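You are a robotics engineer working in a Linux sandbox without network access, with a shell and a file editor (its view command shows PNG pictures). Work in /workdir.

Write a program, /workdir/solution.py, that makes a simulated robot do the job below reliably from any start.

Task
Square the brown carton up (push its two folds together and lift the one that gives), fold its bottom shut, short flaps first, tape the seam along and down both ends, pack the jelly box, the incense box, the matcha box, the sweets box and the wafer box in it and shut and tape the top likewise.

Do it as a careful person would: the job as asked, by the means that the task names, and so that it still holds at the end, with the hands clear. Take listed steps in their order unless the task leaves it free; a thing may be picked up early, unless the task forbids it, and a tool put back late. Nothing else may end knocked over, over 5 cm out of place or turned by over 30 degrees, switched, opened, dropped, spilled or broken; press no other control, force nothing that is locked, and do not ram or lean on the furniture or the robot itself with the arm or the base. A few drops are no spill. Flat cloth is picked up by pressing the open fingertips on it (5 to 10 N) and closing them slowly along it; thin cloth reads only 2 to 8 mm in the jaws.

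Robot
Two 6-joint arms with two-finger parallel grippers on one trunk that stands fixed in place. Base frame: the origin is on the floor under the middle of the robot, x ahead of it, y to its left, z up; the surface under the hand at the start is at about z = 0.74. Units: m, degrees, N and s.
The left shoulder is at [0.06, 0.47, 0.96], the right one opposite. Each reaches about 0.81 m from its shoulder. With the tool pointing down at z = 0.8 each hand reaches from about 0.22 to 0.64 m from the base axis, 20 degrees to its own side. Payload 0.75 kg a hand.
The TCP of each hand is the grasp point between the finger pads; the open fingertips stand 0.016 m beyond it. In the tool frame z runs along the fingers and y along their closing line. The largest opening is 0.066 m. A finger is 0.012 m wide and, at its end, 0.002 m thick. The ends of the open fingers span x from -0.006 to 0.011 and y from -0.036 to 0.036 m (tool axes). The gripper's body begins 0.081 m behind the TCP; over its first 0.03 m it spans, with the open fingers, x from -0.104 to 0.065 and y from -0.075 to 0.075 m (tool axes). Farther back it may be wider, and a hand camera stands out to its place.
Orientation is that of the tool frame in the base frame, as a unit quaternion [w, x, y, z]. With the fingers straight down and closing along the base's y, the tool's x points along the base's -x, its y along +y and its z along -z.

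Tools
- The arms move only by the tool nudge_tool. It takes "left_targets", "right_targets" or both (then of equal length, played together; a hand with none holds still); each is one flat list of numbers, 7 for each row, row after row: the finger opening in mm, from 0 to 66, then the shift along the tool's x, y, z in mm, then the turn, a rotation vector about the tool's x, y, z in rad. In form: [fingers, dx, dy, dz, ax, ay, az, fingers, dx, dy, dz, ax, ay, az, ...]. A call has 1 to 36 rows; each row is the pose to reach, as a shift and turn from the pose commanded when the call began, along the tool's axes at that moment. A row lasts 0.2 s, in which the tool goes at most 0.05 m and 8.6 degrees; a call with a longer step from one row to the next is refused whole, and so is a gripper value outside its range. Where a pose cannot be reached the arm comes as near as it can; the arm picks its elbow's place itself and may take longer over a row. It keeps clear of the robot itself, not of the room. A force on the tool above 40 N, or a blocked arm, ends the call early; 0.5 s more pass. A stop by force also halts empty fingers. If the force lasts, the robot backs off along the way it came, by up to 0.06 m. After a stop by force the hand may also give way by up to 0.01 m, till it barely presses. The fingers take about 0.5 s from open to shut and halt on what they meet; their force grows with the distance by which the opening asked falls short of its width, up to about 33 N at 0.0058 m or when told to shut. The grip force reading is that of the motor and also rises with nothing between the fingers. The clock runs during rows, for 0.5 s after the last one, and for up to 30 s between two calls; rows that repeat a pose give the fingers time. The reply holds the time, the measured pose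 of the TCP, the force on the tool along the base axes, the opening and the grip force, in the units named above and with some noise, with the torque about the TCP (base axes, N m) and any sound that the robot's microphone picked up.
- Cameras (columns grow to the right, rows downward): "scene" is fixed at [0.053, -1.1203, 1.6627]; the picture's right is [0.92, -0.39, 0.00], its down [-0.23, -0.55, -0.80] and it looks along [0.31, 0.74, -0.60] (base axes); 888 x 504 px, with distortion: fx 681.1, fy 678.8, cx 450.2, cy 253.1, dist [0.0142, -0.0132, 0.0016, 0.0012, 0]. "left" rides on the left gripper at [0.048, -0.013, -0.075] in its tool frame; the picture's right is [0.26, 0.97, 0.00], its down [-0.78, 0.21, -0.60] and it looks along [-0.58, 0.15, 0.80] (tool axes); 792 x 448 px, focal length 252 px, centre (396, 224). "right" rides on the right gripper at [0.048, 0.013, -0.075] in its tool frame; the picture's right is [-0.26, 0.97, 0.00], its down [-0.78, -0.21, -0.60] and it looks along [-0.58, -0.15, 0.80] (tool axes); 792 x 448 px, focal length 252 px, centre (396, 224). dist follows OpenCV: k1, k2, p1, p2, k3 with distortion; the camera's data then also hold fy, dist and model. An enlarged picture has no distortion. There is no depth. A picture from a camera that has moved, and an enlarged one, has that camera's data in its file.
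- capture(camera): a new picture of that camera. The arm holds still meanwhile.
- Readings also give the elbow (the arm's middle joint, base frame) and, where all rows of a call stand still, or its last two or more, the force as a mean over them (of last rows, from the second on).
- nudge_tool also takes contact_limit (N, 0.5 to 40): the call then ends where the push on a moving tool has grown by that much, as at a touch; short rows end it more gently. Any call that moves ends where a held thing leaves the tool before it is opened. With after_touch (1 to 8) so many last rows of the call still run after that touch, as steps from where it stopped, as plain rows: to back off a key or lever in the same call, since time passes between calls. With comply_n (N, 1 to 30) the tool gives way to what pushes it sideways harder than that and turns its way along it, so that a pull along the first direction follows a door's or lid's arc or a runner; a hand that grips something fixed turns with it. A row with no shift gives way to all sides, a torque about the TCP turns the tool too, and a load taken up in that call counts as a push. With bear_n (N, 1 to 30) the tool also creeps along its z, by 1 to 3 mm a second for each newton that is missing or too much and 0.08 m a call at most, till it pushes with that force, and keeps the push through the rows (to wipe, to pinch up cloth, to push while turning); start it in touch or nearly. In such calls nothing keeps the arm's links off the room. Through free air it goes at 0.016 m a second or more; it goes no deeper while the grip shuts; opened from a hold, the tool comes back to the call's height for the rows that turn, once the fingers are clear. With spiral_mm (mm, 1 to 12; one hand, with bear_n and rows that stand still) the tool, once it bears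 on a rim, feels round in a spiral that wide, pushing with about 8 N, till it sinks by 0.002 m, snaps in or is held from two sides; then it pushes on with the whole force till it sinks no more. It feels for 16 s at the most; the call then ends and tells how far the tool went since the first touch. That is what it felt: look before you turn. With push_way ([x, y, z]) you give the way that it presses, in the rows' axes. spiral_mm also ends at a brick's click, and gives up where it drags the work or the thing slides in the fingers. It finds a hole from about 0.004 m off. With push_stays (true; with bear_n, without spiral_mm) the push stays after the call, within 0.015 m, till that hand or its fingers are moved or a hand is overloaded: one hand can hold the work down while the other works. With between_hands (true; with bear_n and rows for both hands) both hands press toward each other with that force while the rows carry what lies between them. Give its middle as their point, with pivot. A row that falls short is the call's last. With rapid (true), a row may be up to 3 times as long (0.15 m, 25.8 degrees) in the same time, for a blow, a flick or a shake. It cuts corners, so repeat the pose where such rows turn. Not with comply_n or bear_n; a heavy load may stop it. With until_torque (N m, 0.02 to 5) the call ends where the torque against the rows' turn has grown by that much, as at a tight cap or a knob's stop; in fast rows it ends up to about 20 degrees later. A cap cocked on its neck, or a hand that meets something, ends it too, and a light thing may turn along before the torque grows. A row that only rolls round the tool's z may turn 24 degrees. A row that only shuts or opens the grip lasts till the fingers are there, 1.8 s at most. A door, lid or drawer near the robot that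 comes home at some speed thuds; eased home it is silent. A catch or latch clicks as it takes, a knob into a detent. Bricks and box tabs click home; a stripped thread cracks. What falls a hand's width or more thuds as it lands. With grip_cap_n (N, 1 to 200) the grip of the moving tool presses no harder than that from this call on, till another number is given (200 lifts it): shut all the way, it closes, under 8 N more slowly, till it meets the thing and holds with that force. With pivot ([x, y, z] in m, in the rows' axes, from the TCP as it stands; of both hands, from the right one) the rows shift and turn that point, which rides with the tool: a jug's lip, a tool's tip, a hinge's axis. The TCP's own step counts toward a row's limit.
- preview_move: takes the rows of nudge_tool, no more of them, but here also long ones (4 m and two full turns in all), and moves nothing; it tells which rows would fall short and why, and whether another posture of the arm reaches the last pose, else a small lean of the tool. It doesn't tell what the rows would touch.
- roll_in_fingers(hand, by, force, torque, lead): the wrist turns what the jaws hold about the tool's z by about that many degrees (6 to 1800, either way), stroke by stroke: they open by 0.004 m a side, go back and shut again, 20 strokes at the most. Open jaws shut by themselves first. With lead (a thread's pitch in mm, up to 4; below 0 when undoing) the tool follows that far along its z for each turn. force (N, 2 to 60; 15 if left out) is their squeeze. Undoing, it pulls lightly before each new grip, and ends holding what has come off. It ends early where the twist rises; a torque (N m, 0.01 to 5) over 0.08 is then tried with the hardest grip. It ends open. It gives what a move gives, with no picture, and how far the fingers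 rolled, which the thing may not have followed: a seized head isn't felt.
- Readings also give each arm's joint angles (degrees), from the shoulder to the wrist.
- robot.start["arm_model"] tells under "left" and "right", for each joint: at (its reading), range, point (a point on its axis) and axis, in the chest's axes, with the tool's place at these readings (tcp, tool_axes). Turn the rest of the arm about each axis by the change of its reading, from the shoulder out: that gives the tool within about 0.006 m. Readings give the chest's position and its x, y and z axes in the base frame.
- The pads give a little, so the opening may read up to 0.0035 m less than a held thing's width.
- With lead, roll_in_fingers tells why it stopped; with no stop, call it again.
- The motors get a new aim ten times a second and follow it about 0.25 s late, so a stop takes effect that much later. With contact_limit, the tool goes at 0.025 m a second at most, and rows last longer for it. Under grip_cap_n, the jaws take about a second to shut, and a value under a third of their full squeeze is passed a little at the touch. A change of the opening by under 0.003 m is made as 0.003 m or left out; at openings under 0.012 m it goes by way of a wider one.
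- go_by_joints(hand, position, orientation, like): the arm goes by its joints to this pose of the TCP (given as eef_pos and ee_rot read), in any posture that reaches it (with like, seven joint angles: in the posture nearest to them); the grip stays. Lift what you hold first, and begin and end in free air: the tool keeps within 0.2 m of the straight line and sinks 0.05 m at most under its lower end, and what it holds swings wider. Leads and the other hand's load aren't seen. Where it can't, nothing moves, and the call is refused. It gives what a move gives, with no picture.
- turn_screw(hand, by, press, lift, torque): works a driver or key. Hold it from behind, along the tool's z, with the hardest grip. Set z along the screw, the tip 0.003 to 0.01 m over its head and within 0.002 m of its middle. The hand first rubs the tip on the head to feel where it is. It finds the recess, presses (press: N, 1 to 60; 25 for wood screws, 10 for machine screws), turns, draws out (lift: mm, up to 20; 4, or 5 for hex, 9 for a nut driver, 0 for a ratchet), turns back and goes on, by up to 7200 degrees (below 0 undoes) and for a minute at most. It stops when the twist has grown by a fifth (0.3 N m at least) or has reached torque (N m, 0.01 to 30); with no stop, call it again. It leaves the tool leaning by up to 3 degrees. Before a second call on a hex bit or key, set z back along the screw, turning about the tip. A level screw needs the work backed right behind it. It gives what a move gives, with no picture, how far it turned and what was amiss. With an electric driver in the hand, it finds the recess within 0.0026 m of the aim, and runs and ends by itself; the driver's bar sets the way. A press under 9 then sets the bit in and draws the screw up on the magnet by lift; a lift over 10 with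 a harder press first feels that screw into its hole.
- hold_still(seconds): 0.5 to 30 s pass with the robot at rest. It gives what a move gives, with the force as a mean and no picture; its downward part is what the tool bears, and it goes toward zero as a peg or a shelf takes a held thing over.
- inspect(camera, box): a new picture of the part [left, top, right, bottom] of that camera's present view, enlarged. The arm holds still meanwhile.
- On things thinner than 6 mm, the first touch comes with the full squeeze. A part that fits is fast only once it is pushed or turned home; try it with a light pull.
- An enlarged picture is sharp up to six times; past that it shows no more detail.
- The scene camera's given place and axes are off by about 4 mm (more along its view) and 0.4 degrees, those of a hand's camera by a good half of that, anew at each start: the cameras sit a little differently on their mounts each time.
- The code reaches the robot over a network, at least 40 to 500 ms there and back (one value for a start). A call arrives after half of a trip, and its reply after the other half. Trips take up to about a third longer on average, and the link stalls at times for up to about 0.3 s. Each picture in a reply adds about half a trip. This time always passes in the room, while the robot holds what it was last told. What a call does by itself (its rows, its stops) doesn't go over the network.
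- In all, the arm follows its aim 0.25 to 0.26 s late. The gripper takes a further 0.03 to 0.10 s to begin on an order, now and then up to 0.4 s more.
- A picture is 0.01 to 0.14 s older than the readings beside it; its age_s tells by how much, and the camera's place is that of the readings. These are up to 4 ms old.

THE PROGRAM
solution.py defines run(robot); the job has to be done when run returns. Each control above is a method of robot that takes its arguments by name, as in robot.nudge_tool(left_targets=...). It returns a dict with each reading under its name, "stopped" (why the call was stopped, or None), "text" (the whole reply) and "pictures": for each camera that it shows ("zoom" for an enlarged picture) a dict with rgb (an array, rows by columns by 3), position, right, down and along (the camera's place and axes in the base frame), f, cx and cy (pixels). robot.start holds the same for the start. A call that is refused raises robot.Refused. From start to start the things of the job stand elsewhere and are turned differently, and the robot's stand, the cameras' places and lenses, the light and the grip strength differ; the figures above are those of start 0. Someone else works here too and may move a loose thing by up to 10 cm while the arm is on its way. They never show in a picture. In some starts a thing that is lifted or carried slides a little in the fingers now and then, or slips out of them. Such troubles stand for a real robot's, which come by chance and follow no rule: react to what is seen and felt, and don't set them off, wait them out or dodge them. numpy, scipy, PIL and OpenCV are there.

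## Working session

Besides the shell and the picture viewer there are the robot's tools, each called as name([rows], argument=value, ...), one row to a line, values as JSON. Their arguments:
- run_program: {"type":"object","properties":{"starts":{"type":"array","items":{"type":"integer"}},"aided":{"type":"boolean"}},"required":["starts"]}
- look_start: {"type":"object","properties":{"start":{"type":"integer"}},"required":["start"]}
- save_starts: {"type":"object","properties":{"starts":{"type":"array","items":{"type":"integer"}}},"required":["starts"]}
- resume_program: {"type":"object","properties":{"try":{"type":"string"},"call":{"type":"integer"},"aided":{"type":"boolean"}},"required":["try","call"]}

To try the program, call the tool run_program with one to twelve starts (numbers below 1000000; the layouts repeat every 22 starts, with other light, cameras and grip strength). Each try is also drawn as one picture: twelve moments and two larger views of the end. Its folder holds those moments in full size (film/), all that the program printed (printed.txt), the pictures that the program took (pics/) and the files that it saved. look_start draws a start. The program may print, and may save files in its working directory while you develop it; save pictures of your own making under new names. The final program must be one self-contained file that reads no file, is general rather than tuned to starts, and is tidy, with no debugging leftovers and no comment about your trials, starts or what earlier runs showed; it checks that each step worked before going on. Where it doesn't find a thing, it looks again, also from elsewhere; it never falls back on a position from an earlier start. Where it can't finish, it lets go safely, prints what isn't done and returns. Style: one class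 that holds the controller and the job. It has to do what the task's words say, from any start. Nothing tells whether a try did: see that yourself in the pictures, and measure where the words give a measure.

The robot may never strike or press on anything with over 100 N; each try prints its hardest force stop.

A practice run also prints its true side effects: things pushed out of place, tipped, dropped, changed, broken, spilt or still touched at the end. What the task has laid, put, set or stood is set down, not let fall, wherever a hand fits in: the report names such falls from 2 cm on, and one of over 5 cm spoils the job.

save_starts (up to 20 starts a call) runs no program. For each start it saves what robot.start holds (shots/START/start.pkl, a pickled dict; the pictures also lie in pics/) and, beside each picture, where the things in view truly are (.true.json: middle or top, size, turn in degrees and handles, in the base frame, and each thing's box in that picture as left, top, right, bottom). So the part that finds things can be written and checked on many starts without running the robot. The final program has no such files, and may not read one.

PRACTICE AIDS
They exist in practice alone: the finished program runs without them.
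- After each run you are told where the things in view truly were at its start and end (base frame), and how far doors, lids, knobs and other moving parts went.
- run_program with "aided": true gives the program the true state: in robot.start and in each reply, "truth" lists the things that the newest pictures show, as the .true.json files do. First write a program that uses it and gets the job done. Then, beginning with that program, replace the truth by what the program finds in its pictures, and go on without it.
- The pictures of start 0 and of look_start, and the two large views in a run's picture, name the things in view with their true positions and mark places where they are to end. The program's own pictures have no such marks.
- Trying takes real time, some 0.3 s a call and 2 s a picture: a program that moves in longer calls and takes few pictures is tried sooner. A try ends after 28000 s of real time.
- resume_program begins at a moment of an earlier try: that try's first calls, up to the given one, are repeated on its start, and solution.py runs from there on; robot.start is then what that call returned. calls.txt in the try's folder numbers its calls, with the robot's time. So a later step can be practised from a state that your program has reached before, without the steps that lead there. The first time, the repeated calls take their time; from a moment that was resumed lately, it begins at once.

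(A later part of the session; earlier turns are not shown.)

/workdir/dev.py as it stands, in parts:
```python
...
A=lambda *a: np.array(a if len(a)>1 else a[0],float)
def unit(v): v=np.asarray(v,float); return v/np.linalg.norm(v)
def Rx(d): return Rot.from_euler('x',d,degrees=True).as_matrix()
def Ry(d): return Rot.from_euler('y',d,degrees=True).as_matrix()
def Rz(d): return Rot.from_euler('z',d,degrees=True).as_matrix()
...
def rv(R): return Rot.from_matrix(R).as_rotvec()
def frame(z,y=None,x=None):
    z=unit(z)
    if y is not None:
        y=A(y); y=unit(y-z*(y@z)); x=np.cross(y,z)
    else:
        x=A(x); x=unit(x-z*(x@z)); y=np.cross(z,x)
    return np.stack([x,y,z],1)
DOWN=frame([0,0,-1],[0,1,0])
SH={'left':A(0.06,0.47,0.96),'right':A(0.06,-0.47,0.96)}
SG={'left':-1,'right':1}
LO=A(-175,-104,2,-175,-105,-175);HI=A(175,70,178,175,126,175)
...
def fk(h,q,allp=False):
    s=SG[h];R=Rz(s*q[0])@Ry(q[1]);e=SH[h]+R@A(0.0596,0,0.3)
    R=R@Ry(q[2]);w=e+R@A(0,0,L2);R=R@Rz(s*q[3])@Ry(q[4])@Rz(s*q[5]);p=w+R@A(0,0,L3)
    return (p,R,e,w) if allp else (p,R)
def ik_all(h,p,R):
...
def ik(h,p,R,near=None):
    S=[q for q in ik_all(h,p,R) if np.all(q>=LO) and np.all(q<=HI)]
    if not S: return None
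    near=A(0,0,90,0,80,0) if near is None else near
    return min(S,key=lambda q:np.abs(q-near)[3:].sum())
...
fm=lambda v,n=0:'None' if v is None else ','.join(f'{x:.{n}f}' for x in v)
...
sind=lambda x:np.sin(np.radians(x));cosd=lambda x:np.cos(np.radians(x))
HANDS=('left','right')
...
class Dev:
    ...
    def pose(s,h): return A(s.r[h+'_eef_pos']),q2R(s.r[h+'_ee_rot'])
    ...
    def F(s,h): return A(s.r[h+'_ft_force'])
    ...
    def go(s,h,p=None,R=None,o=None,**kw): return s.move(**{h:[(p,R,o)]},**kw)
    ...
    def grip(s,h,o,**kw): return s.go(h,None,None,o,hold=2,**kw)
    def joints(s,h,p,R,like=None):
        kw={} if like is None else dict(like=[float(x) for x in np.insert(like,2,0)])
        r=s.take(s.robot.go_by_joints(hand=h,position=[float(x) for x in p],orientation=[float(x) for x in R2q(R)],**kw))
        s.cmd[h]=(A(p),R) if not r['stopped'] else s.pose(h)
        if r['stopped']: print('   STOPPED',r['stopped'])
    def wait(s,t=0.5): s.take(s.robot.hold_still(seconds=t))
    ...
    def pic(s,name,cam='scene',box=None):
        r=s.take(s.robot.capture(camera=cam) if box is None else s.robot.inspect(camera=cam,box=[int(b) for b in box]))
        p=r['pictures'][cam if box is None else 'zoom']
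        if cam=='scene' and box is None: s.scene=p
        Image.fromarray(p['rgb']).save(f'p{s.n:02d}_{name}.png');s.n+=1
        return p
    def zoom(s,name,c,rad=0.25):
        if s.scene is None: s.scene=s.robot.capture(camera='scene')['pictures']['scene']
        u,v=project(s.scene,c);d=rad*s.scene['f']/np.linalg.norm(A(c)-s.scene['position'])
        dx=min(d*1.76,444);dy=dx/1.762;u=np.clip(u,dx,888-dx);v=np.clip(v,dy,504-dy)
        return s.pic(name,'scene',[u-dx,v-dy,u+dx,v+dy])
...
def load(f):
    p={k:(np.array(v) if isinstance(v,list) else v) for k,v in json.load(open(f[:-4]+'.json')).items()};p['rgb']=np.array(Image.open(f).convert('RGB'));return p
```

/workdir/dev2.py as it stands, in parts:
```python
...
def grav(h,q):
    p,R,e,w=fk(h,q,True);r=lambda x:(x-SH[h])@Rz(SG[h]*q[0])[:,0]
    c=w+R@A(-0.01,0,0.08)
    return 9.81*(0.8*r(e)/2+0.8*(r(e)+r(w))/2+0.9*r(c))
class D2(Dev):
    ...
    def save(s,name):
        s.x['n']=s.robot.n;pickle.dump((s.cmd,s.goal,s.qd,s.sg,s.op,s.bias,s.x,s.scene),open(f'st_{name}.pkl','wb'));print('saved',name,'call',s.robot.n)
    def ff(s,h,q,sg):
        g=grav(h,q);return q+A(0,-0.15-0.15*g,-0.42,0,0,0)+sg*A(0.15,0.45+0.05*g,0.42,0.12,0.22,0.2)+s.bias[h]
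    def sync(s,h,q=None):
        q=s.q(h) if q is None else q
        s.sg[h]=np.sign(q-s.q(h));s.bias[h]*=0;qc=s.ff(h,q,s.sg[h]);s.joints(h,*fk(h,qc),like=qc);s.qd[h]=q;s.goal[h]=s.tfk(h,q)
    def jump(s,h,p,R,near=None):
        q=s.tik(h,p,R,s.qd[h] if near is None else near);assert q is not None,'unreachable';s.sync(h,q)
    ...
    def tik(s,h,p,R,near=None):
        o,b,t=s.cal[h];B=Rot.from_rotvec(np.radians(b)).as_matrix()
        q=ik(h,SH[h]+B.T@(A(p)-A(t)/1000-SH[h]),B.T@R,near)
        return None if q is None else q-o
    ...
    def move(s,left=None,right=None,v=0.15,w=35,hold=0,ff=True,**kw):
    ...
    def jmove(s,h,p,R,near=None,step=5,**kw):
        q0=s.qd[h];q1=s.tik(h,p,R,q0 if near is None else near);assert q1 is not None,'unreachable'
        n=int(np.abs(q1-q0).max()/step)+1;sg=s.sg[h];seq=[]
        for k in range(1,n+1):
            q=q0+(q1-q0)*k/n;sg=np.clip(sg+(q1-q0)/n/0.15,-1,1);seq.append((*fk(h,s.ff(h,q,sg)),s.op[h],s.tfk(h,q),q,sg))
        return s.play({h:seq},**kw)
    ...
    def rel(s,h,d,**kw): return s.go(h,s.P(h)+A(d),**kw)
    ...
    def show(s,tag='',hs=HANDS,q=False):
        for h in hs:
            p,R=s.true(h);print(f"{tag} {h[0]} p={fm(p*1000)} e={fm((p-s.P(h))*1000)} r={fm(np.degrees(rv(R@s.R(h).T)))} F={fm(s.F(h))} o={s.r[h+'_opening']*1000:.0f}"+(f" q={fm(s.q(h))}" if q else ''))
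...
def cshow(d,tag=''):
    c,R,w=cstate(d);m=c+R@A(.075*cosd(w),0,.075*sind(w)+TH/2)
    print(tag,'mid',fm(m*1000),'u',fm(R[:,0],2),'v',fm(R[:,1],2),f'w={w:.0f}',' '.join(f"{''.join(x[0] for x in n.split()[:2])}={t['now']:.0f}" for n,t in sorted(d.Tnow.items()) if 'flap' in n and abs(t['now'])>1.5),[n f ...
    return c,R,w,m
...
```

resume_program(try="025_start8", call=33, aided=true)

```text
start 8: the program ran to its end; ended at 96 s after 14 calls; force stops 4, the hardest at 43 N; side effects: none; picture: runs/026_start8/film.png
truly, at the start (base frame, m): brown carton middle [0.426, -0.128, 0.742], turned -98.0 degrees; jelly box middle [0.347, 0.07, 0.756], turned -83.0 degrees; brown carton inside top [0.382, -0.122, 0.818], turned -98.0 degrees; incense box middle [0.429, 0.1, 0.754], turned -92.0 degrees; matcha box middle [0.618, 0.038, 0.759], turned 87.0 degrees; sweets box middle [0.495, 0.241, 0.756], turned -131.0 degrees; wafer box middle [0.618, 0.15, 0.758], turned 24.0 degrees; brown carton left bottom flap middle [0.347, -0.081, 0.748], turned to 0.0 degrees (shut 90.0, open 0.0); brown carton front bottom flap middle [0.338, -0.116, 0.742], turned to 0.0 degrees (shut 90.0, open 0.0); brown carton left wall middle [0.431, -0.094, 0.748], turned to 2.0 degrees (shut 90.0, open 0.0); brown carton back bottom flap middle [0.316, -0.264, 0.751], turned to 0.0 degrees (shut 90.0, open 0.0); brown carton back wall middle [0.404, -0.277, 0.751], turned to 178.0 degrees (shut 90.0, open 0.0); brown carton right bottom flap middle [0.315, -0.299, 0.744], turned to -0.0 degrees (shut 90.0, open 0.0); brown carton left top flap middle [0.515, -0.106, 0.748], turned to 0.0 degrees (shut 90.0, open 0.0); brown carton front top flap middle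 [0.514, -0.141, 0.742], turned to 0.0 degrees (shut 90.0, open 0.0); brown carton right wall middle [0.399, -0.312, 0.744], turned to 2.0 degrees (shut 90.0, open 0.0)
truly, at the end (base frame, m): brown carton middle [0.426, -0.108, 0.742], turned -97.0 degrees; jelly box middle [0.332, 0.251, 0.756], turned -90.0 degrees; incense box middle [0.412, 0.27, 0.754], turned -90.0 degrees; matcha box middle [0.624, 0.039, 0.759], turned 87.0 degrees; sweets box middle [0.495, 0.241, 0.756], turned -131.0 degrees; wafer box middle [0.618, 0.15, 0.758], turned 24.0 degrees; brown carton left wall middle [0.436, -0.023, 0.815], turned to 69.3 degrees (shut 90.0, open 0.0); brown carton left bottom flap middle [0.352, -0.013, 0.815], turned to -0.0 degrees (shut 90.0, open 0.0); brown carton back top flap middle [0.508, -0.171, 0.886], turned to 0.0 degrees (shut 90.0, open 0.0); brown carton back wall middle [0.42, -0.16, 0.886], turned to 110.7 degrees (shut 90.0, open 0.0); brown carton left top flap middle [0.521, -0.033, 0.815], turned to 0.0 degrees (shut 90.0, open 0.0); brown carton right top flap middle [0.494, -0.255, 0.813], turned to -0.0 degrees (shut 90.0, open 0.0); brown carton right wall middle [0.41, -0.245, 0.813], turned to 69.3 degrees (shut 90.0, open 0.0); brown carton back bottom flap middle [0.332, -0.15, 0.886], turned to 0.0 degrees (shut 90.0, open 0.0); brown carton right bottom flap middle [0.326, -0.235, 0.813], turned to -0.0 degrees (shut 90.0, open 0.0); brown carton front bottom flap middle [0.338, -0.097, 0.742], turned to 0.3 degrees (shut 90.0, open 0.0)
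truly, parts that move: brown carton left bottom flap turns from 90 (shut) to 0 (open) degrees: 0 at the start, 0 to 0 on the way, -0 at the end; brown carton front bottom flap turns from 90 (shut) to 0 (open) degrees: 0 at the start, 0 to 0.3 on the way, 0.3 at the end; brown carton left wall turns from 90 (shut) to 0 (open) degrees: 2 at the start, 2 to 135 on the way, 69.3 at the end; brown carton back bottom flap turns from 90 (shut) to 0 (open) degrees: 0 at the start, 0 to 0 on the way, 0 at the end; brown carton back wall turns from 90 (shut) to 0 (open) degrees: 178 at the start, 45 to 178 on the way, 110.7 at the end; brown carton right bottom flap turns from 90 (shut) to 0 (open) degrees: -0 at the start, -0 to -0 on the way, -0 at the end; brown carton left top flap turns from 90 (shut) to 0 (open) degrees: 0 at the start, 0 to 0 on the way, 0 at the end; brown carton front top flap turns from 90 (shut) to 0 (open) degrees: 0 at the start, 0 to 0 on the way, 0 at the end
 mid 454,-67,819 u -0.18,-0.98,-0.00 v 0.98,-0.18,-0.00 w=90  
{'jelly box': '332,251,756', 'incense box': '412,270,754', 'matcha box': '624,39,759', 'sweets box': '495,241,756', 'wafer box': '618,150,758'}
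left 25,23,65,46,81,13 ['25,47,80,72,62,-119', '25,47,80,-108,-62,61']
right 10,-10,105,36,69,-76 ['13,28,122,93,53,-145', '13,28,122,-87,-53,35']
pre l p=479,90,829 e=-3,-0,-10 r=0,0,-0 F=-1,0,4 o=66
pre r p=428,-223,848 e=3,2,10 r=0,-1,0 F=-6,-3,5 o=66
sq l p=476,61,826 e=1,7,-13 r=1,1,0 F=-13,12,4 o=66
sq r p=437,-191,847 e=5,-2,9 r=0,-1,-0 F=-10,-9,6 o=66
 mid 454,-67,818 u -0.18,-0.98,-0.00 v 0.98,-0.18,0.00 w=95  
saved sq call 40
up l p=418,4,907 e=-2,1,-17 r=1,1,-0 F=13,-10,-5 o=66
up r p=422,-242,931 e=2,2,6 r=0,-1,0 F=-2,1,-8 o=66
 mid 437,-118,818 u -0.08,-1.00,-0.00 v 1.00,-0.08,-0.00 w=86  
rolled l p=438,8,897 e=4,5,-8 r=-0,0,1 F=6,1,4 o=65
rolled r p=448,-248,933 e=14,-5,28 r=2,-4,-2 F=9,-5,17 o=63
 mid 427,-117,818 u -0.11,-0.99,0.00 v 0.99,-0.11,-0.00 w=83  
   ! stopped in row 4 (right hand): the force on the tool passed its limit at 40 N (the readings are from after the stop); the commanded pose is now the measured one
down l p=442,10,884 e=0,0,0 r=0,0,0 F=11,-6,-6 o=66
down r p=451,-249,934 e=0,0,0 r=0,0,0 F=7,-2,2 o=64
 mid 428,-117,819 u -0.11,-0.99,-0.00 v 0.99,-0.11,-0.02 w=83  
   ! stopped in row 8 (right hand): the force on the tool passed its limit at 43 N (the readings are from after the stop); the commanded pose is now the measured one
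 mid 427,-134,816 u -0.11,-0.99,-0.00 v 0.99,-0.11,-0.04 w=70  
saved stand call 47
```

```bash
cd /workdir && ./vw 2 800
```

```text
/workdir/runs/026_start8 3
```

View /workdir/v/a.png

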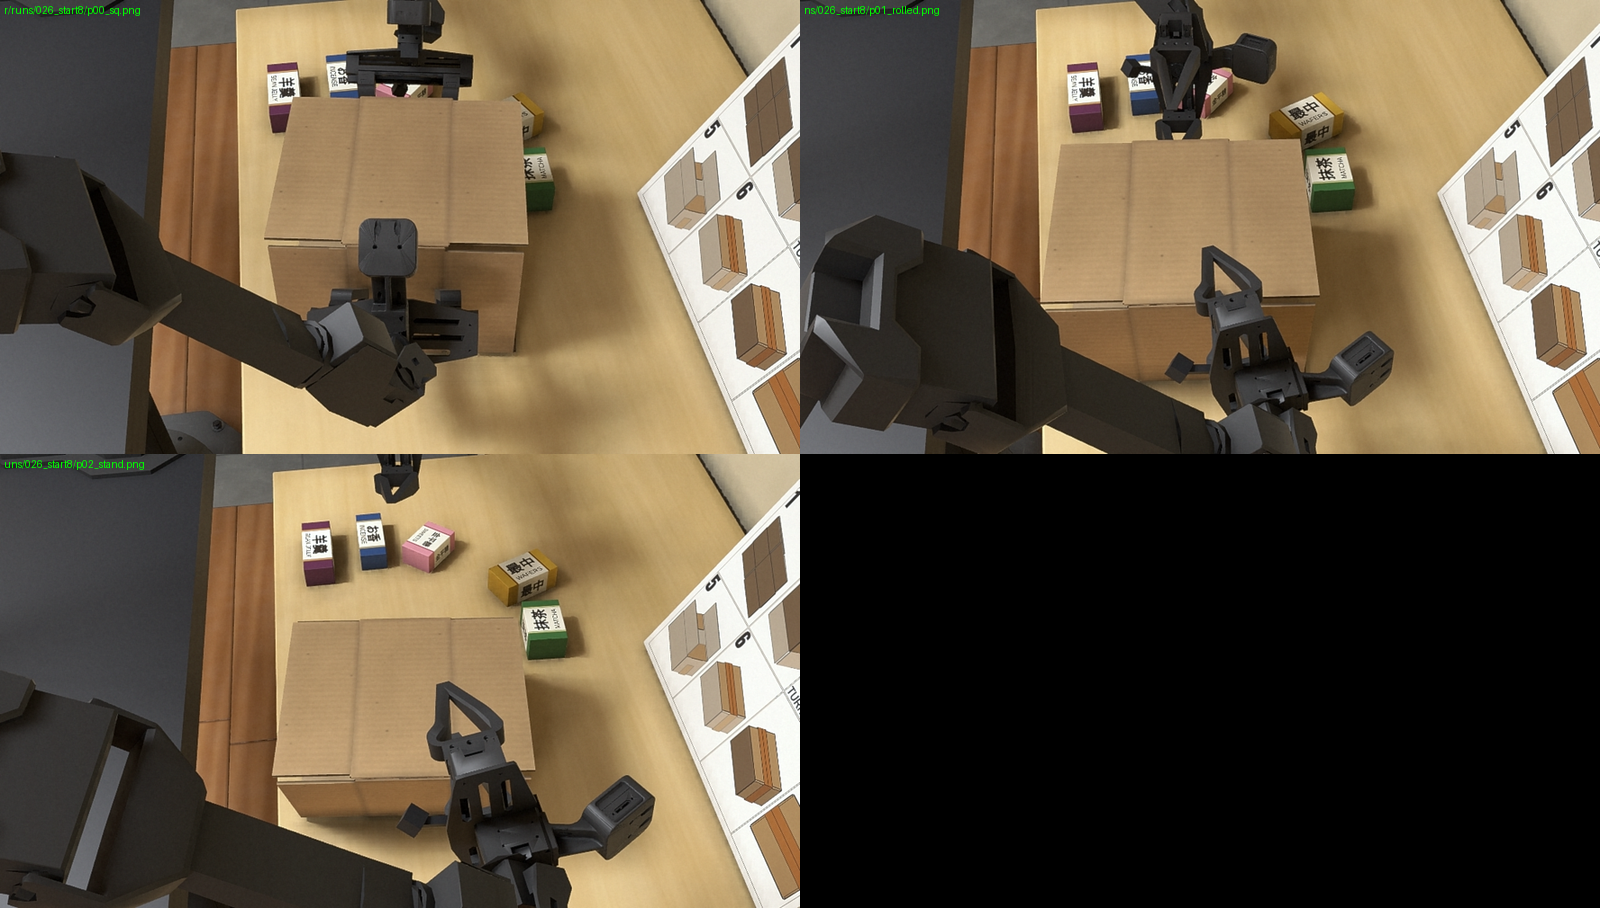

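```bash
cd /workdir
cat > solution.py <<'E'
import sys;sys.path.insert(0,'/workdir')
from dev2 import *
def run(robot):
    d=Dev(robot);rng=np.random.default_rng(1);log=[]
    d.joints('left',A(0.3,0.5,1.05),DOWN);d.joints('right',A(0.35,-0.45,1.05),DOWN)
    for h in HANDS:
        s=SG[h];q0=d.q(h)
        while sum(l[0]==h for l in log)<45:
            q=A(rng.uniform(-10,60),rng.uniform(-40,45),rng.uniform(40,150),rng.uniform(-110,110),rng.uniform(-20,115),rng.uniform(-150,150))
            p,R,e,w=fk(h,q,True)
            if p[2]<0.93 or p[2]>1.15 or w[2]<0.95 or p[0]>0.6 or p[0]<0.25 or R[2,2]>0.2 or abs(q[4])<20 or s*p[1]>0.1 or np.abs(q-q0)[3:].max()>120: continue
            try: d.joints(h,p,R,like=q)
            except robot.Refused as e: continue
            d.wait(0.5);qm=ik(h,*d.pose(h),d.q(h));log.append((h,q0,q,qm,d.q(h),d.F(h)));q0=q
        d.joints(h,A(0.3,-s*0.5,1.05),DOWN)
    pickle.dump(log,open('log.pkl','wb'))
E
```

```text
(no output)
```

run_program(starts=[8])

```text
start 8: the program ran to its end; ended at 317 s after 184 calls; force stops 0; side effects: none; picture: runs/027_start8/film.png
truly, at the start (base frame, m): brown carton middle [0.426, -0.128, 0.742], turned -98.0 degrees; jelly box middle [0.347, 0.07, 0.756], turned -83.0 degrees; brown carton inside top [0.382, -0.122, 0.818], turned -98.0 degrees; incense box middle [0.429, 0.1, 0.754], turned -92.0 degrees; matcha box middle [0.618, 0.038, 0.759], turned 87.0 degrees; sweets box middle [0.495, 0.241, 0.756], turned -131.0 degrees; wafer box middle [0.618, 0.15, 0.758], turned 24.0 degrees; brown carton left bottom flap middle [0.347, -0.081, 0.748], turned to 0.0 degrees (shut 90.0, open 0.0); brown carton front bottom flap middle [0.338, -0.116, 0.742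], turned to 0.0 degrees (shut 90.0, open 0.0); brown carton left wall middle [0.431, -0.094, 0.748], turned to 2.0 degrees (shut 90.0, open 0.0); brown carton back bottom flap middle [0.316, -0.264, 0.751], turned to 0.0 degrees (shut 90.0, open 0.0); brown carton back wall middle [0.404, -0.277, 0.751], turned to 178.0 degrees (shut 90.0, open 0.0); brown carton right bottom flap middle [0.315, -0.299, 0.744], turned to -0.0 degrees (shut 90.0, open 0.0); brown carton left top flap middle [0.515, -0.106, 0.748], turned to 0.0 degrees (shut 90.0, open 0.0); brown carton front top flap middle [0.514, -0.141, 0.742], turned to 0.0 degrees (shut 90.0, open 0.0); brown carton right wall middle [0.399, -0.312, 0.744], turned to 2.0 degrees (shut 90.0, open 0.0)
truly, at the end (base frame, m): brown carton middle [0.426, -0.128, 0.742], turned -98.0 degrees; jelly box middle [0.347, 0.07, 0.756], turned -83.0 degrees; brown carton inside top [0.382, -0.122, 0.818], turned -98.0 degrees; incense box middle [0.429, 0.1, 0.754], turned -92.0 degrees; matcha box middle [0.618, 0.038, 0.759], turned 87.0 degrees; sweets box middle [0.495, 0.241, 0.756], turned -131.0 degrees; wafer box middle [0.618, 0.15, 0.758], turned 24.0 degrees; red tape gun middle [0.488, -0.533, 0.769], turned 5.0 degrees; brown carton right bottom flap middle [0.315, -0.299, 0.744], turned to -0.0 degrees (shut 90.0, open 0.0); brown carton right wall middle [0.399, -0.312, 0.744], turned to 2.0 degrees (shut 90.0, open 0.0); brown carton back bottom flap middle [0.316, -0.264, 0.751], turned to 0.0 degrees (shut 90.0, open 0.0); brown carton back wall middle [0.404, -0.277, 0.751], turned to 178.0 degrees (shut 90.0, open 0.0); brown carton right top flap middle [0.483, -0.324, 0.744], turned to -0.0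 degrees (shut 90.0, open 0.0); brown carton back top flap middle [0.492, -0.289, 0.751], turned to 0.0 degrees (shut 90.0, open 0.0)
truly, parts that move: brown carton left bottom flap turns from 90 (shut) to 0 (open) degrees: 0 at the start, 0 to 0 on the way, 0 at the end; brown carton front bottom flap turns from 90 (shut) to 0 (open) degrees: 0 at the start, 0 to 0 on the way, 0 at the end; brown carton left wall turns from 90 (shut) to 0 (open) degrees: 2 at the start, 2 to 2 on the way, 2 at the end; brown carton back bottom flap turns from 90 (shut) to 0 (open) degrees: 0 at the start, 0 to 0 on the way, 0 at the end; brown carton back wall turns from 90 (shut) to 0 (open) degrees: 178 at the start, 178 to 178 on the way, 178 at the end; brown carton right bottom flap turns from 90 (shut) to 0 (open) degrees: -0 at the start, -0 to -0 on the way, -0 at the end; brown carton left top flap turns from 90 (shut) to 0 (open) degrees: 0 at the start, 0 to 0 on the way, 0 at the end; brown carton front top flap turns from 90 (shut) to 0 (open) degrees: 0 at the start, 0 to 0 on the way, 0 at the end
```

```bash
cd /workdir && cat > an5.py <<'E'
from dev2 import *
log=pickle.load(open('runs/027_start8/log.pkl','rb'))
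def axes(h,q):
    s=SG[h];R1=Rz(s*q[0]);R2=R1@Ry(q[1]);e=SH[h]+R2@A(0.0596,0,0.3);R3=R2@Ry(q[2]);w=e+R3@A(0,0,.3);R4=R3@Rz(s*q[3]);R5=R4@Ry(q[4]);R6=R5@Rz(s*q[5])
    return [s*Z,R1[:,1],R1[:,1],s*R3[:,2],R4[:,1],s*R5[:,2]],R2,R3,R5,R6
for h in HANDS:
    L=[l for l in log if l[0]==h];E=A([l[3]-l[2] for l in L]);S=A([np.sign(l[2]-l[1]) for l in L]);print(h)
    for j in range(6):
        X=[]
        for l,s in zip(L,S):
            ax,R2,R3,R5,R6=axes(h,l[3]);t=lambda v:np.cross(v,-Z)@ax[j]
            X.append([1,s[j],t(R6[:,2]),t(R6[:,0]),t(R3[:,2]),t(R2@unit([.0596,0,.3]))])
        X=A(X);cols={0:[0,1],1:[0,1,2,3,4,5],2:[0,1,2,3,4],3:[0,1,2,3],4:[0,1,2,3],5:[0,1,3]}[j]
        c=np.linalg.lstsq(X[:,cols],E[:,j],rcond=None)[0];r=E[:,j]-X[:,cols]@c
        print(j,c.round(2),'sd',E[:,j].std().round(2),'->',r.std().round(2),'max',np.abs(r).max().round(2))
E
python an5.py
```

```text
left
0 [ 0.02 -0.1 ] sd 0.15 -> 0.1 max 0.32
1 [ 0.46 -0.82  0.4  -0.05  0.15  1.01] sd 0.83 -> 0.26 max 0.85
2 [-0.14 -0.38 -0.02  0.01  0.53] sd 0.42 -> 0.12 max 0.38
3 [-0.03 -0.08  0.46 -0.08] sd 0.36 -> 0.18 max 0.53
4 [ 0.03 -0.2   0.23 -0.05] sd 0.31 -> 0.16 max 0.44
5 [-0.01 -0.16 -0.05] sd 0.27 -> 0.21 max 0.58
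right
0 [-0.02 -0.15] sd 0.16 -> 0.08 max 0.3
1 [-0.34 -0.81  0.07  0.05  1.14  0.9 ] sd 0.75 -> 0.2 max 0.63
2 [ 0.09 -0.38  0.17  0.02  0.23] sd 0.41 -> 0.14 max 0.54
3 [ 0.01 -0.16  0.4  -0.06] sd 0.37 -> 0.18 max 0.46
4 [-0.03 -0.15  0.22 -0.05] sd 0.26 -> 0.17 max 0.39
5 [-0.03 -0.23 -0.05] sd 0.32 -> 0.21 max 0.66
```

```bash
cd /workdir && python - <<'E'
s=open('dev2.py').read()
s=s.replace('''        g=grav(h,q);return q+A(0,-0.15-0.15*g,-0.42,0,0,0)+sg*A(0.15,0.45+0.05*g,0.42,0.12,0.22,0.2)+s.bias[h]''',
'''        k=SG[h];R1=Rz(k*q[0]);R2=R1@Ry(q[1]);R3=R2@Ry(q[2]);R4=R3@Rz(k*q[3]);R5=R4@Ry(q[4]);R6=R5@Rz(k*q[5])
        t=lambda ax,v:np.cross(v,-Z)@ax
        hand=R6[:,2]-0.17*R6[:,0];y=R1[:,1]
        sag=A(0,t(y,0.2*hand+0.65*R3[:,2]+0.95*R2@unit([.0596,0,.3])),t(y,0.1*hand+0.38*R3[:,2]),t(k*R3[:,2],0.43*hand),t(R4[:,1],0.22*hand),t(k*R5[:,2],0.3*hand))
        return q-sag+sg*A(0.13,0.8,0.38,0.12,0.18,0.2)+s.bias[h]''')
open('dev2.py','w').write(s)
E
cat > solution.py <<'E'
import sys;sys.path.insert(0,'/workdir')
from dev2 import *
def run(robot):
    d=D2(robot,state='025:free');d.wait()
    c,R,w,m=cshow(d);u,v,n=R.T
    d.jump('left',A(0.35,0.35,1.0),DOWN)
    g=m+n*0.0768-v*0.0505
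    for sg in(1,-1):
        G=frame(v-0.05*n,y=sg*n);print([fm(q) for q in ik_all('right',g-0.09*v,G)],[fm(q) for q in ik_all('right',A(0.48,-0.15,0.917),Ry(90)@G)])
    G=frame(v-0.05*n,y=n);q=d.tik('right',g-0.1*v,G)
    if abs(q[5])>100: G=frame(v-0.05*n,y=-n)
    d.op['right']=40
    d.jmove('right',g-0.1*v+0.1*Z,G);d.sync('right',d.qd['right']);d.show('pre',q=True)
    d.move(right=[(g-0.1*v,G),(g,G)],v=0.08);d.show('in',['right']);d.pic('in','right')
    d.grip('right',0);d.show('grip',['right']);cshow(d);d.zoom('grip',m,0.25);d.save('grip')
    Gc=R.T@G;gc=R.T@(g-m)
    H=lambda m,R:(m+R@gc,R@Gc)
    R1=Rz(-90);m1=A(0.42,-0.12,0.905)
    d.move(right=[H(m+0.03*Z,R)],v=0.08);d.show('up',['right']);cshow(d)
    d.move(right=[H(m1,R1)]+[H(m1,Ry(k)@R1) for k in(15,30,45,60,75,90)],v=0.1,w=30);d.show('rolled',['right'],q=True);cshow(d);d.zoom('rolled',m,0.25)
    R2=Ry(90)@R1;m2=A(0.40,-0.12,0.8665)
    d.move(right=[H(m2,R2)],v=0.05);d.show('down',['right']);cshow(d);d.save('down')
    d.grip('right',30);d.rel('right',0.11*Z);cshow(d);d.zoom('stand',m2,0.25);d.save('stand')
E
```

```text
(no output)
```

resume_program(try="025_start8", call=33, aided=true)

```text
start 8: the program crashed; ended at 85 s after 9 calls; force stops 0; side effects: gift carton back is still touched; picture: runs/028_start8/film.png
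truly, at the start (base frame, m): brown carton middle [0.426, -0.128, 0.742], turned -98.0 degrees; jelly box middle [0.347, 0.07, 0.756], turned -83.0 degrees; brown carton inside top [0.382, -0.122, 0.818], turned -98.0 degrees; incense box middle [0.429, 0.1, 0.754], turned -92.0 degrees; matcha box middle [0.618, 0.038, 0.759], turned 87.0 degrees; sweets box middle [0.495, 0.241, 0.756], turned -131.0 degrees; wafer box middle [0.618, 0.15, 0.758], turned 24.0 degrees; brown carton left bottom flap middle [0.347, -0.081, 0.748], turned to 0.0 degrees (shut 90.0, open 0.0); brown carton front bottom flap middle [0.338, -0.116, 0.742], turned to 0.0 degrees (shut 90.0, open 0.0); brown carton left wall middle [0.431, -0.094, 0.748], turned to 2.0 degrees (shut 90.0, open 0.0); brown carton back bottom flap middle [0.316, -0.264, 0.751], turned to 0.0 degrees (shut 90.0, open 0.0); brown carton back wall middle [0.404, -0.277, 0.751], turned to 178.0 degrees (shut 90.0, open 0.0); brown carton right bottom flap middle [0.315, -0.299, 0.744], turned to -0.0 degrees (shut 90.0, open 0.0); brown carton left top flap middle [0.515, -0.106, 0.748], turned to 0.0 degrees (shut 90.0, open 0.0); brown carton front top flap middle [0.514, -0.141, 0.742], turned to 0.0 degrees (shut 90.0, open 0.0); brown carton right wall middle [0.399, -0.312, 0.744], turned to 2.0 degrees (shut 90.0, open 0.0)
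truly, at the end (base frame, m): brown carton middle [0.45, -0.067, 0.763], turned -101.0 degrees; jelly box middle [0.332, 0.251, 0.756], turned -90.0 degrees; brown carton inside top [0.41, -0.058, 0.842], turned -101.0 degrees; incense box middle [0.412, 0.27, 0.754], turned -90.0 degrees; matcha box middle [0.625, 0.039, 0.759], turned 88.0 degrees; sweets box middle [0.495, 0.241, 0.756], turned -131.0 degrees; wafer box middle [0.618, 0.15, 0.758], turned 24.0 degrees; brown carton back bottom flap middle [0.369, -0.053, 0.92], turned to 0.9 degrees (shut 90.0, open 0.0); brown carton back wall middle [0.457, -0.07, 0.917], turned to 91.6 degrees (shut 90.0, open 0.0); brown carton right bottom flap middle [0.349, -0.163, 0.846], turned to 0.0 degrees (shut 90.0, open 0.0); brown carton left bottom flap middle [0.39, 0.057, 0.842], turned to -0.0 degrees (shut 90.0, open 0.0); brown carton back top flap middle [0.544, -0.086, 0.913], turned to 0.0 degrees (shut 90.0, open 0.0); brown carton right wall middle [0.432, -0.178, 0.842], turned to 88.4 degrees (shut 90.0, open 0.0); brown carton left wall middle [0.474, 0.041, 0.838], turned to 88.4 degrees (shut 90.0, open 0.0); brown carton front bottom flap middle [0.362, -0.051, 0.768], turned to 0.1 degrees (shut 90.0, open 0.0); brown carton right top flap middle [0.516, -0.194, 0.838], turned to -0.0 degrees (shut 90.0, open 0.0)
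truly, parts that move: brown carton left bottom flap turns from 90 (shut) to 0 (open) degrees: 0 at the start, 0 to 0 on the way, -0 at the end; brown carton front bottom flap turns from 90 (shut) to 0 (open) degrees: 0 at the start, 0 to 0.1 on the way, 0.1 at the end; brown carton left wall turns from 90 (shut) to 0 (open) degrees: 2 at the start, 2 to 89.6 on the way, 88.4 at the end; brown carton back bottom flap turns from 90 (shut) to 0 (open) degrees: 0 at the start, 0 to 0.9 on the way, 0.9 at the end; brown carton back wall turns from 90 (shut) to 0 (open) degrees: 178 at the start, 90.4 to 178 on the way, 91.6 at the end; brown carton right bottom flap turns from 90 (shut) to 0 (open) degrees: -0 at the start, -0 to -0 on the way, 0 at the end; brown carton left top flap turns from 90 (shut) to 0 (open) degrees: 0 at the start, 0 to 0 on the way, 0 at the end; brown carton front top flap turns from 90 (shut) to 0 (open) degrees: 0 at the start, 0 to 0 on the way, 0 at the end
 mid 454,-67,819 u -0.18,-0.98,-0.00 v 0.98,-0.18,-0.00 w=90  
['83,47,90,-86,90,-134', '83,47,90,94,-90,46'] ['40,46,46,-6,97,130', '40,46,46,174,-97,-50']
['83,47,90,-86,90,46', '83,47,90,94,-90,-134'] ['40,46,46,-6,97,-50', '40,46,46,174,-97,130']
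pre l p=350,351,999 e=-0,1,-1 r=-0,0,0 F=7,-3,-1 o=0 q=22,-6,109,-0,79,22
pre r p=305,-41,997 e=-0,-0,1 r=0,-0,0 F=-2,-11,2 o=40 q=83,33,91,98,-93,-144
in r p=402,-57,897 e=-2,1,1 r=0,-0,-0 F=-5,-12,5 o=40
grip r p=404,-57,897 e=0,1,2 r=0,-0,0 F=-5,-12,5 o=3
 mid 455,-67,820 u -0.18,-0.98,0.00 v 0.98,-0.18,-0.02 w=89  
saved grip call 41
up r p=404,-58,919 e=1,0,-7 r=-1,0,-0 F=4,13,-9 o=2
 mid 453,-68,840 u -0.19,-0.98,0.02 v 0.98,-0.19,-0.04 w=88  
Traceback (most recent call last):
  File "solution.py", line 20, in run
    d.move(right=[H(m1,R1)]+[H(m1,Ry(k)@R1) for k in(15,30,45,60,75,90)],v=0.1,w=30);d.show('rolled',['right'],q=True);cshow(d);d.zoom('rolled',m,0.25)
    ~~~~~~^^^^^^^^^^^^^^^^^^^^^^^^^^^^^^^^^^^^^^^^^^^^^^^^^^^^^^^^^^^^^^^^^^^^^^^^^^
  File "/workdir/dev2.py", line 58, in move
    assert q1 is not None and np.abs(q1-q).max()<75,f'unreachable {h} {g[0]} {q} {q1} {ik_all(h,*g)}'
           ^^^^^^^^^^^^^^^^^^^^^^^^^^^^^^^^^^^^^^^^
AssertionError: unreachable right [ 0.4226 -0.12    0.9962] [  60.5869   12.3444  104.245   115.881   -53.4996 -168.614 ] [ 58.3031  12.7571 100.7715 -56.0125  51.6447   2.9573] [array([ 59.6537,  13.8765,  99.3149, -59.1412,  52.5303,   1.8678]), array([  59.6537,   13.8765,   99.3149,  120.8588,  -52.5303, -178.1322])]
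```

```bash
cd /workdir && cat >> dev2.py <<'E'
def dense(way,ds=0.02,da=8):
    out=[way[0][:2]]
    for a,b in zip(way,way[1:]):
        d=rv(a[1].T@b[1]);n=int(max(np.linalg.norm(b[0]-a[0])/ds,np.degrees(np.linalg.norm(d))/da))+1
        out+=[(a[0]+(b[0]-a[0])*k/n,a[1]@Rot.from_rotvec(d*k/n).as_matrix()) for k in range(1,n+1)]
    return out
def margin(h,way):
    "best (margin in degrees, first joints) over the wrist branches for following this path"
    P=dense(way);best=(-99,None)
    for q0 in ik_all(h,*P[0]):
        q=q0;mg=min((q-LO).min(),(HI-q).min())
        for p,R in P[1:]:
            S=ik_all(h,p,R)
            if not S: mg=-90;break
            q1=min(S,key=lambda x:np.abs(x-q).max())
            if np.abs(q1-q).max()>45: mg=-50;break
            q=q1;mg=min(mg,(q-LO).min(),(HI-q).min(),q[2]-15)
        if mg>best[0]: best=(mg,q0)
    return best
FLIP=Rz(180)
E
python - <<'E'
s=open('/workdir/solution.py').read()
a=s.index("    for sg in(1,-1)");b=s.index("    d.op['right']=40")
s=s[:a]+"    G=frame(v-0.05*n,y=-n)\n"+s[b:]
s=s.replace("d.jmove('right',g-0.1*v+0.1*Z,G)","d.jmove('right',g-0.1*v+0.1*Z,G,near=A(83,47,90,-86,90,46))")
open('/workdir/solution.py','w').write(s)
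E
```

```text
(no output)
```

resume_program(try="025_start8", call=33, aided=true)

```text
start 8: the program crashed; ended at 93 s after 13 calls; force stops 0; side effects: none; picture: runs/029_start8/film.png
truly, at the start (base frame, m): brown carton middle [0.426, -0.128, 0.742], turned -98.0 degrees; jelly box middle [0.347, 0.07, 0.756], turned -83.0 degrees; brown carton inside top [0.382, -0.122, 0.818], turned -98.0 degrees; incense box middle [0.429, 0.1, 0.754], turned -92.0 degrees; matcha box middle [0.618, 0.038, 0.759], turned 87.0 degrees; sweets box middle [0.495, 0.241, 0.756], turned -131.0 degrees; wafer box middle [0.618, 0.15, 0.758], turned 24.0 degrees; brown carton left bottom flap middle [0.347, -0.081, 0.748], turned to 0.0 degrees (shut 90.0, open 0.0); brown carton front bottom flap middle [0.338, -0.116, 0.742], turned to 0.0 degrees (shut 90.0, open 0.0); brown carton left wall middle [0.431, -0.094, 0.748], turned to 2.0 degrees (shut 90.0, open 0.0); brown carton back bottom flap middle [0.316, -0.264, 0.751], turned to 0.0 degrees (shut 90.0, open 0.0); brown carton back wall middle [0.404, -0.277, 0.751], turned to 178.0 degrees (shut 90.0, open 0.0); brown carton right bottom flap middle [0.315, -0.299, 0.744], turned to -0.0 degrees (shut 90.0, open 0.0); brown carton left top flap middle [0.515, -0.106, 0.748], turned to 0.0 degrees (shut 90.0, open 0.0); brown carton front top flap middle [0.514, -0.141, 0.742], turned to 0.0 degrees (shut 90.0, open 0.0); brown carton right wall middle [0.399, -0.312, 0.744], turned to 2.0 degrees (shut 90.0, open 0.0)
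truly, at the end (base frame, m): brown carton middle [0.32, -0.12, 0.866], turned -90.0 degrees; jelly box middle [0.332, 0.251, 0.756], turned -90.0 degrees; brown carton inside top [0.397, -0.12, 0.911], turned -90.0 degrees; incense box middle [0.412, 0.27, 0.754], turned -90.0 degrees; matcha box middle [0.625, 0.04, 0.759], turned 88.0 degrees; sweets box middle [0.495, 0.241, 0.756], turned -131.0 degrees; wafer box middle [0.618, 0.15, 0.758], turned 24.0 degrees; brown carton back bottom flap middle [0.474, -0.124, 0.955], turned to -0.7 degrees (shut 90.0, open 0.0); brown carton back wall middle [0.474, -0.124, 0.866], turned to 91.9 degrees (shut 90.0, open 0.0); brown carton left bottom flap middle [0.396, -0.01, 0.951], turned to -0.0 degrees (shut 90.0, open 0.0); brown carton right bottom flap middle [0.398, -0.234, 0.951], turned to 0.0 degrees (shut 90.0, open 0.0); brown carton back top flap middle [0.474, -0.124, 0.778], turned to 0.0 degrees (shut 90.0, open 0.0); brown carton left wall middle [0.396, -0.01, 0.866], turned to 88.1 degrees (shut 90.0, open 0.0); brown carton right wall middle [0.398, -0.234, 0.866], turned to 88.1 degrees (shut 90.0, open 0.0); brown carton front bottom flap middle [0.32, -0.12, 0.955], turned to 0.1 degrees (shut 90.0, open 0.0); brown carton left top flap middle [0.396, -0.01, 0.782], turned to 0.0 degrees (shut 90.0, open 0.0)
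truly, parts that move: brown carton left bottom flap turns from 90 (shut) to 0 (open) degrees: 0 at the start, 0 to 0 on the way, -0 at the end; brown carton front bottom flap turns from 90 (shut) to 0 (open) degrees: 0 at the start, 0 to 0.1 on the way, 0.1 at the end; brown carton left wall turns from 90 (shut) to 0 (open) degrees: 2 at the start, 2 to 89.6 on the way, 88.1 at the end; brown carton back bottom flap turns from 90 (shut) to 0 (open) degrees: 0 at the start, -0.7 to 0.5 on the way, -0.7 at the end; brown carton back wall turns from 90 (shut) to 0 (open) degrees: 178 at the start, 90.4 to 178 on the way, 91.9 at the end; brown carton right bottom flap turns from 90 (shut) to 0 (open) degrees: -0 at the start, -0 to -0 on the way, 0 at the end; brown carton left top flap turns from 90 (shut) to 0 (open) degrees: 0 at the start, 0 to 0 on the way, 0 at the end; brown carton front top flap turns from 90 (shut) to 0 (open) degrees: 0 at the start, 0 to 0 on the way, 0 at the end
 mid 454,-67,819 u -0.18,-0.98,-0.00 v 0.98,-0.18,-0.00 w=90  
pre l p=350,351,1000 e=-0,1,-0 r=-0,0,0 F=7,-2,-1 o=0 q=22,-6,109,-0,79,22
pre r p=305,-41,997 e=-0,-0,2 r=0,-0,0 F=-2,-14,2 o=40 q=83,33,91,-82,92,36
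in r p=403,-58,897 e=-1,1,2 r=0,0,-0 F=-6,-12,6 o=40
grip r p=405,-57,897 e=1,2,2 r=0,-0,0 F=-4,-8,5 o=3
 mid 456,-67,819 u -0.18,-0.98,-0.00 v 0.98,-0.18,-0.01 w=90  
saved grip call 41
up r p=404,-58,920 e=0,0,-6 r=-1,0,-0 F=3,14,-8 o=2
 mid 453,-69,840 u -0.18,-0.98,0.02 v 0.98,-0.18,-0.05 w=88  
rolled r p=497,-120,957 e=-0,-0,2 r=-0,-0,-0 F=-21,-16,-6 o=2 q=37,49,32,5,100,-51
 mid 418,-121,906 u 0.00,-1.00,0.00 v -0.04,-0.00,-1.00 w=88  
down r p=479,-122,920 e=3,-2,3 r=0,-0,-0 F=20,13,7 o=2
 mid 400,-122,869 u 0.00,-1.00,-0.00 v -0.03,0.00,-1.00 w=88  
saved down call 45
Traceback (most recent call last):
  File "solution.py", line 20, in run
    d.grip('right',30);d.rel('right',0.11*Z);cshow(d);d.zoom('stand',m2,0.25);d.save('stand')
                       ~~~~~^^^^^^^^^^^^^^^^
  File "/workdir/dev2.py", line 88, in rel
    def rel(s,h,d,**kw): return s.go(h,s.P(h)+A(d),**kw)
                                ~~~~^^^^^^^^^^^^^^^^^^^^
  File "/workdir/dev.py", line 113, in go
    def go(s,h,p=None,R=None,o=None,**kw): return s.move(**{h:[(p,R,o)]},**kw)
                                                  ~~~~~~^^^^^^^^^^^^^^^^^^^^^^
  File "/workdir/dev2.py", line 58, in move
    assert q1 is not None and np.abs(q1-q).max()<75,f'unreachable {h} {g[0]} {q} {q1} {ik_all(h,*g)}'
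           ^^^^^^^^^^^^^^^^^^^^^^^^^^^^^^^^^^^^^^^^
AssertionError: unreachable right [ 0.4768 -0.12    1.027 ] [ 37.8264  45.5111  30.4804   5.4998 105.6718 -49.8108] None []
```

```bash
cd /workdir && ./vw 2 800
```

```text
/workdir/runs/029_start8 3
```

View /workdir/v/a.png

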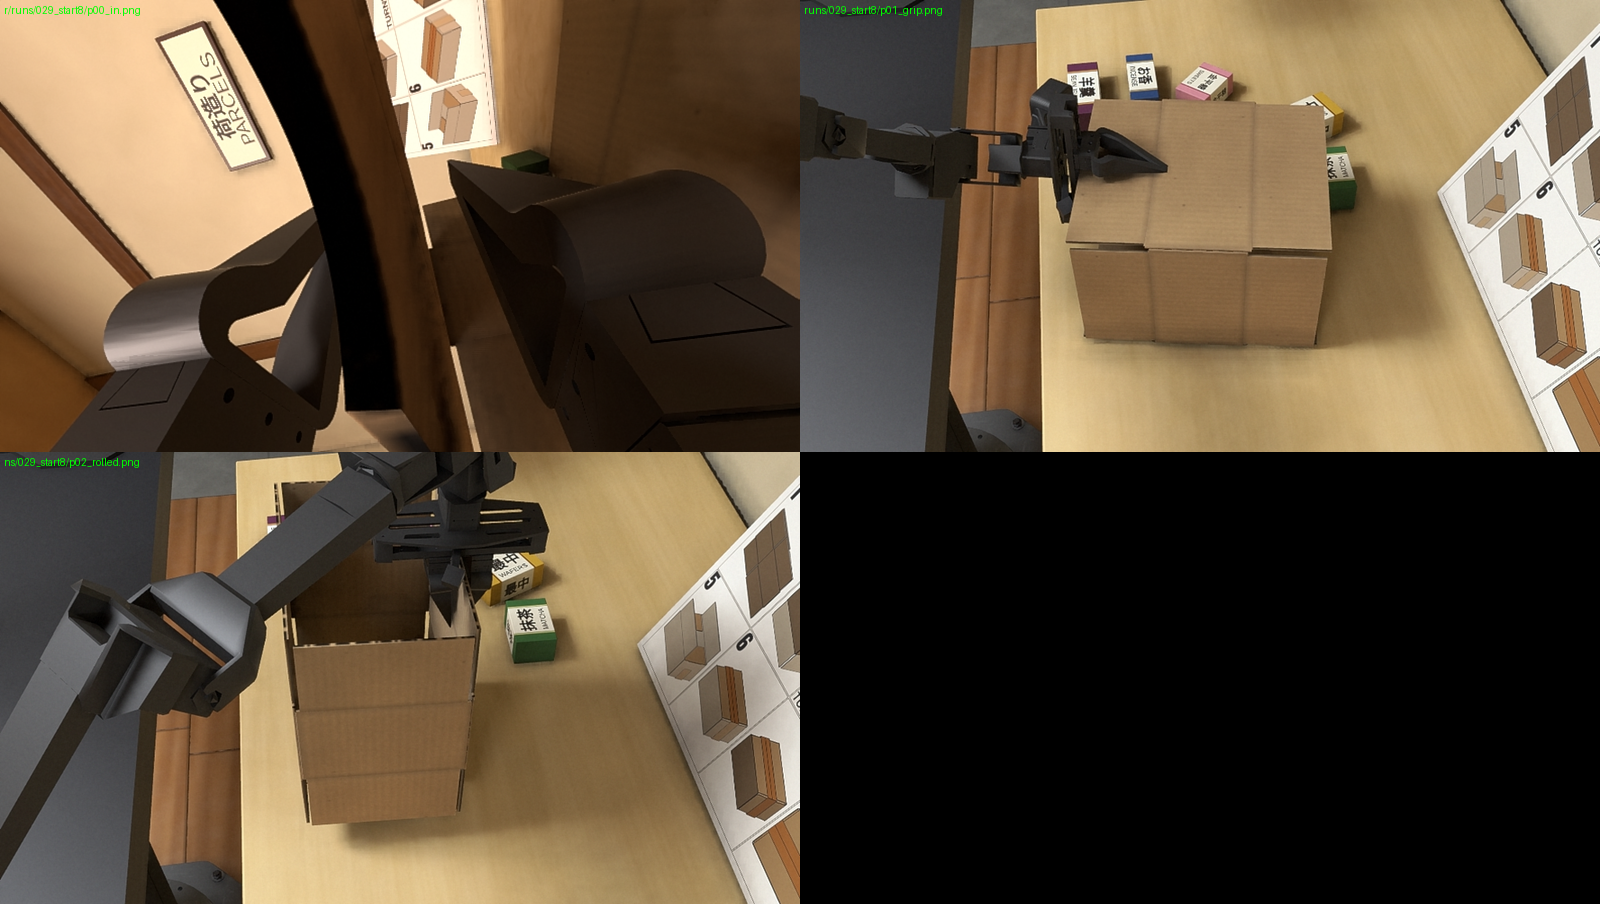

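```bash
cd /workdir
cat > solution.py <<'E'
import sys;sys.path.insert(0,'/workdir')
from dev2 import *
def run(robot):
    d=D2(robot,state='029:down')
    d.move(right=[(d.P('right')+0.012*Z,),(d.P('right')+A(-0.03,0.04,0.012),),(d.P('right')+A(-0.03,0.04,0),)],v=0.08)
    d.grip('right',30);d.go('right',d.P('right')+0.1*Z-A(0,0.03,0),Rx(35)@d.R('right'));d.wait()
    c,R,w,m=cshow(d);u,v,n=R.T
    def tip(s,r,a,t):
        "closed tips pressing the outer face of the short flap at radius r, angle a; tool tilt t"
        o=s*u;hinge=m+o*0.11+0.0465*Z;e=Z*cosd(a)-o*sind(a);nn=o*cosd(a)+Z*sind(a)
        G=frame(-Z*cosd(t)-o*sind(t),x=o);return hinge+e*r+nn*0.009-G[:,2]*0.014,G
    h='right';s=1
    d.op[h]=0;p,G=tip(s,.05,-15,45);print(margin(h,[tip(s,.05,-15,45),tip(s,.03,135,25)]))
    d.jmove(h,p+0.07*Z,G,near=margin(h,[tip(s,.05,-15,45),tip(s,.03,135,25)])[1]);d.go(h,p);d.save('stand')
    T=lambda a:tip(s,.05 if a<=90 else .05-(a-90)*0.0004,a,45 if a<=90 else 45-(a-90)*0.5)
    d.move(right=[T(a) for a in(0,30,60,90)],v=0.08);cshow(d,'90');d.zoom('90',m+0.05*Z,0.2)
    for a in(105,120,135,145):
        d.move(right=[T(k) for k in(90,60,30,10)],v=0.1);cshow(d,' rest')
        d.move(right=[T(k) for k in(30,60,90,a)],v=0.08,hold=2);cshow(d,a);d.show(a,[h])
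    d.zoom('145',m+0.05*Z,0.2)
    d.move(right=[T(k) for k in(90,60,30,10)],v=0.1);cshow(d,' rest');d.wait(10);cshow(d,' rest');d.save('r')
E
```

```text
(no output)
```

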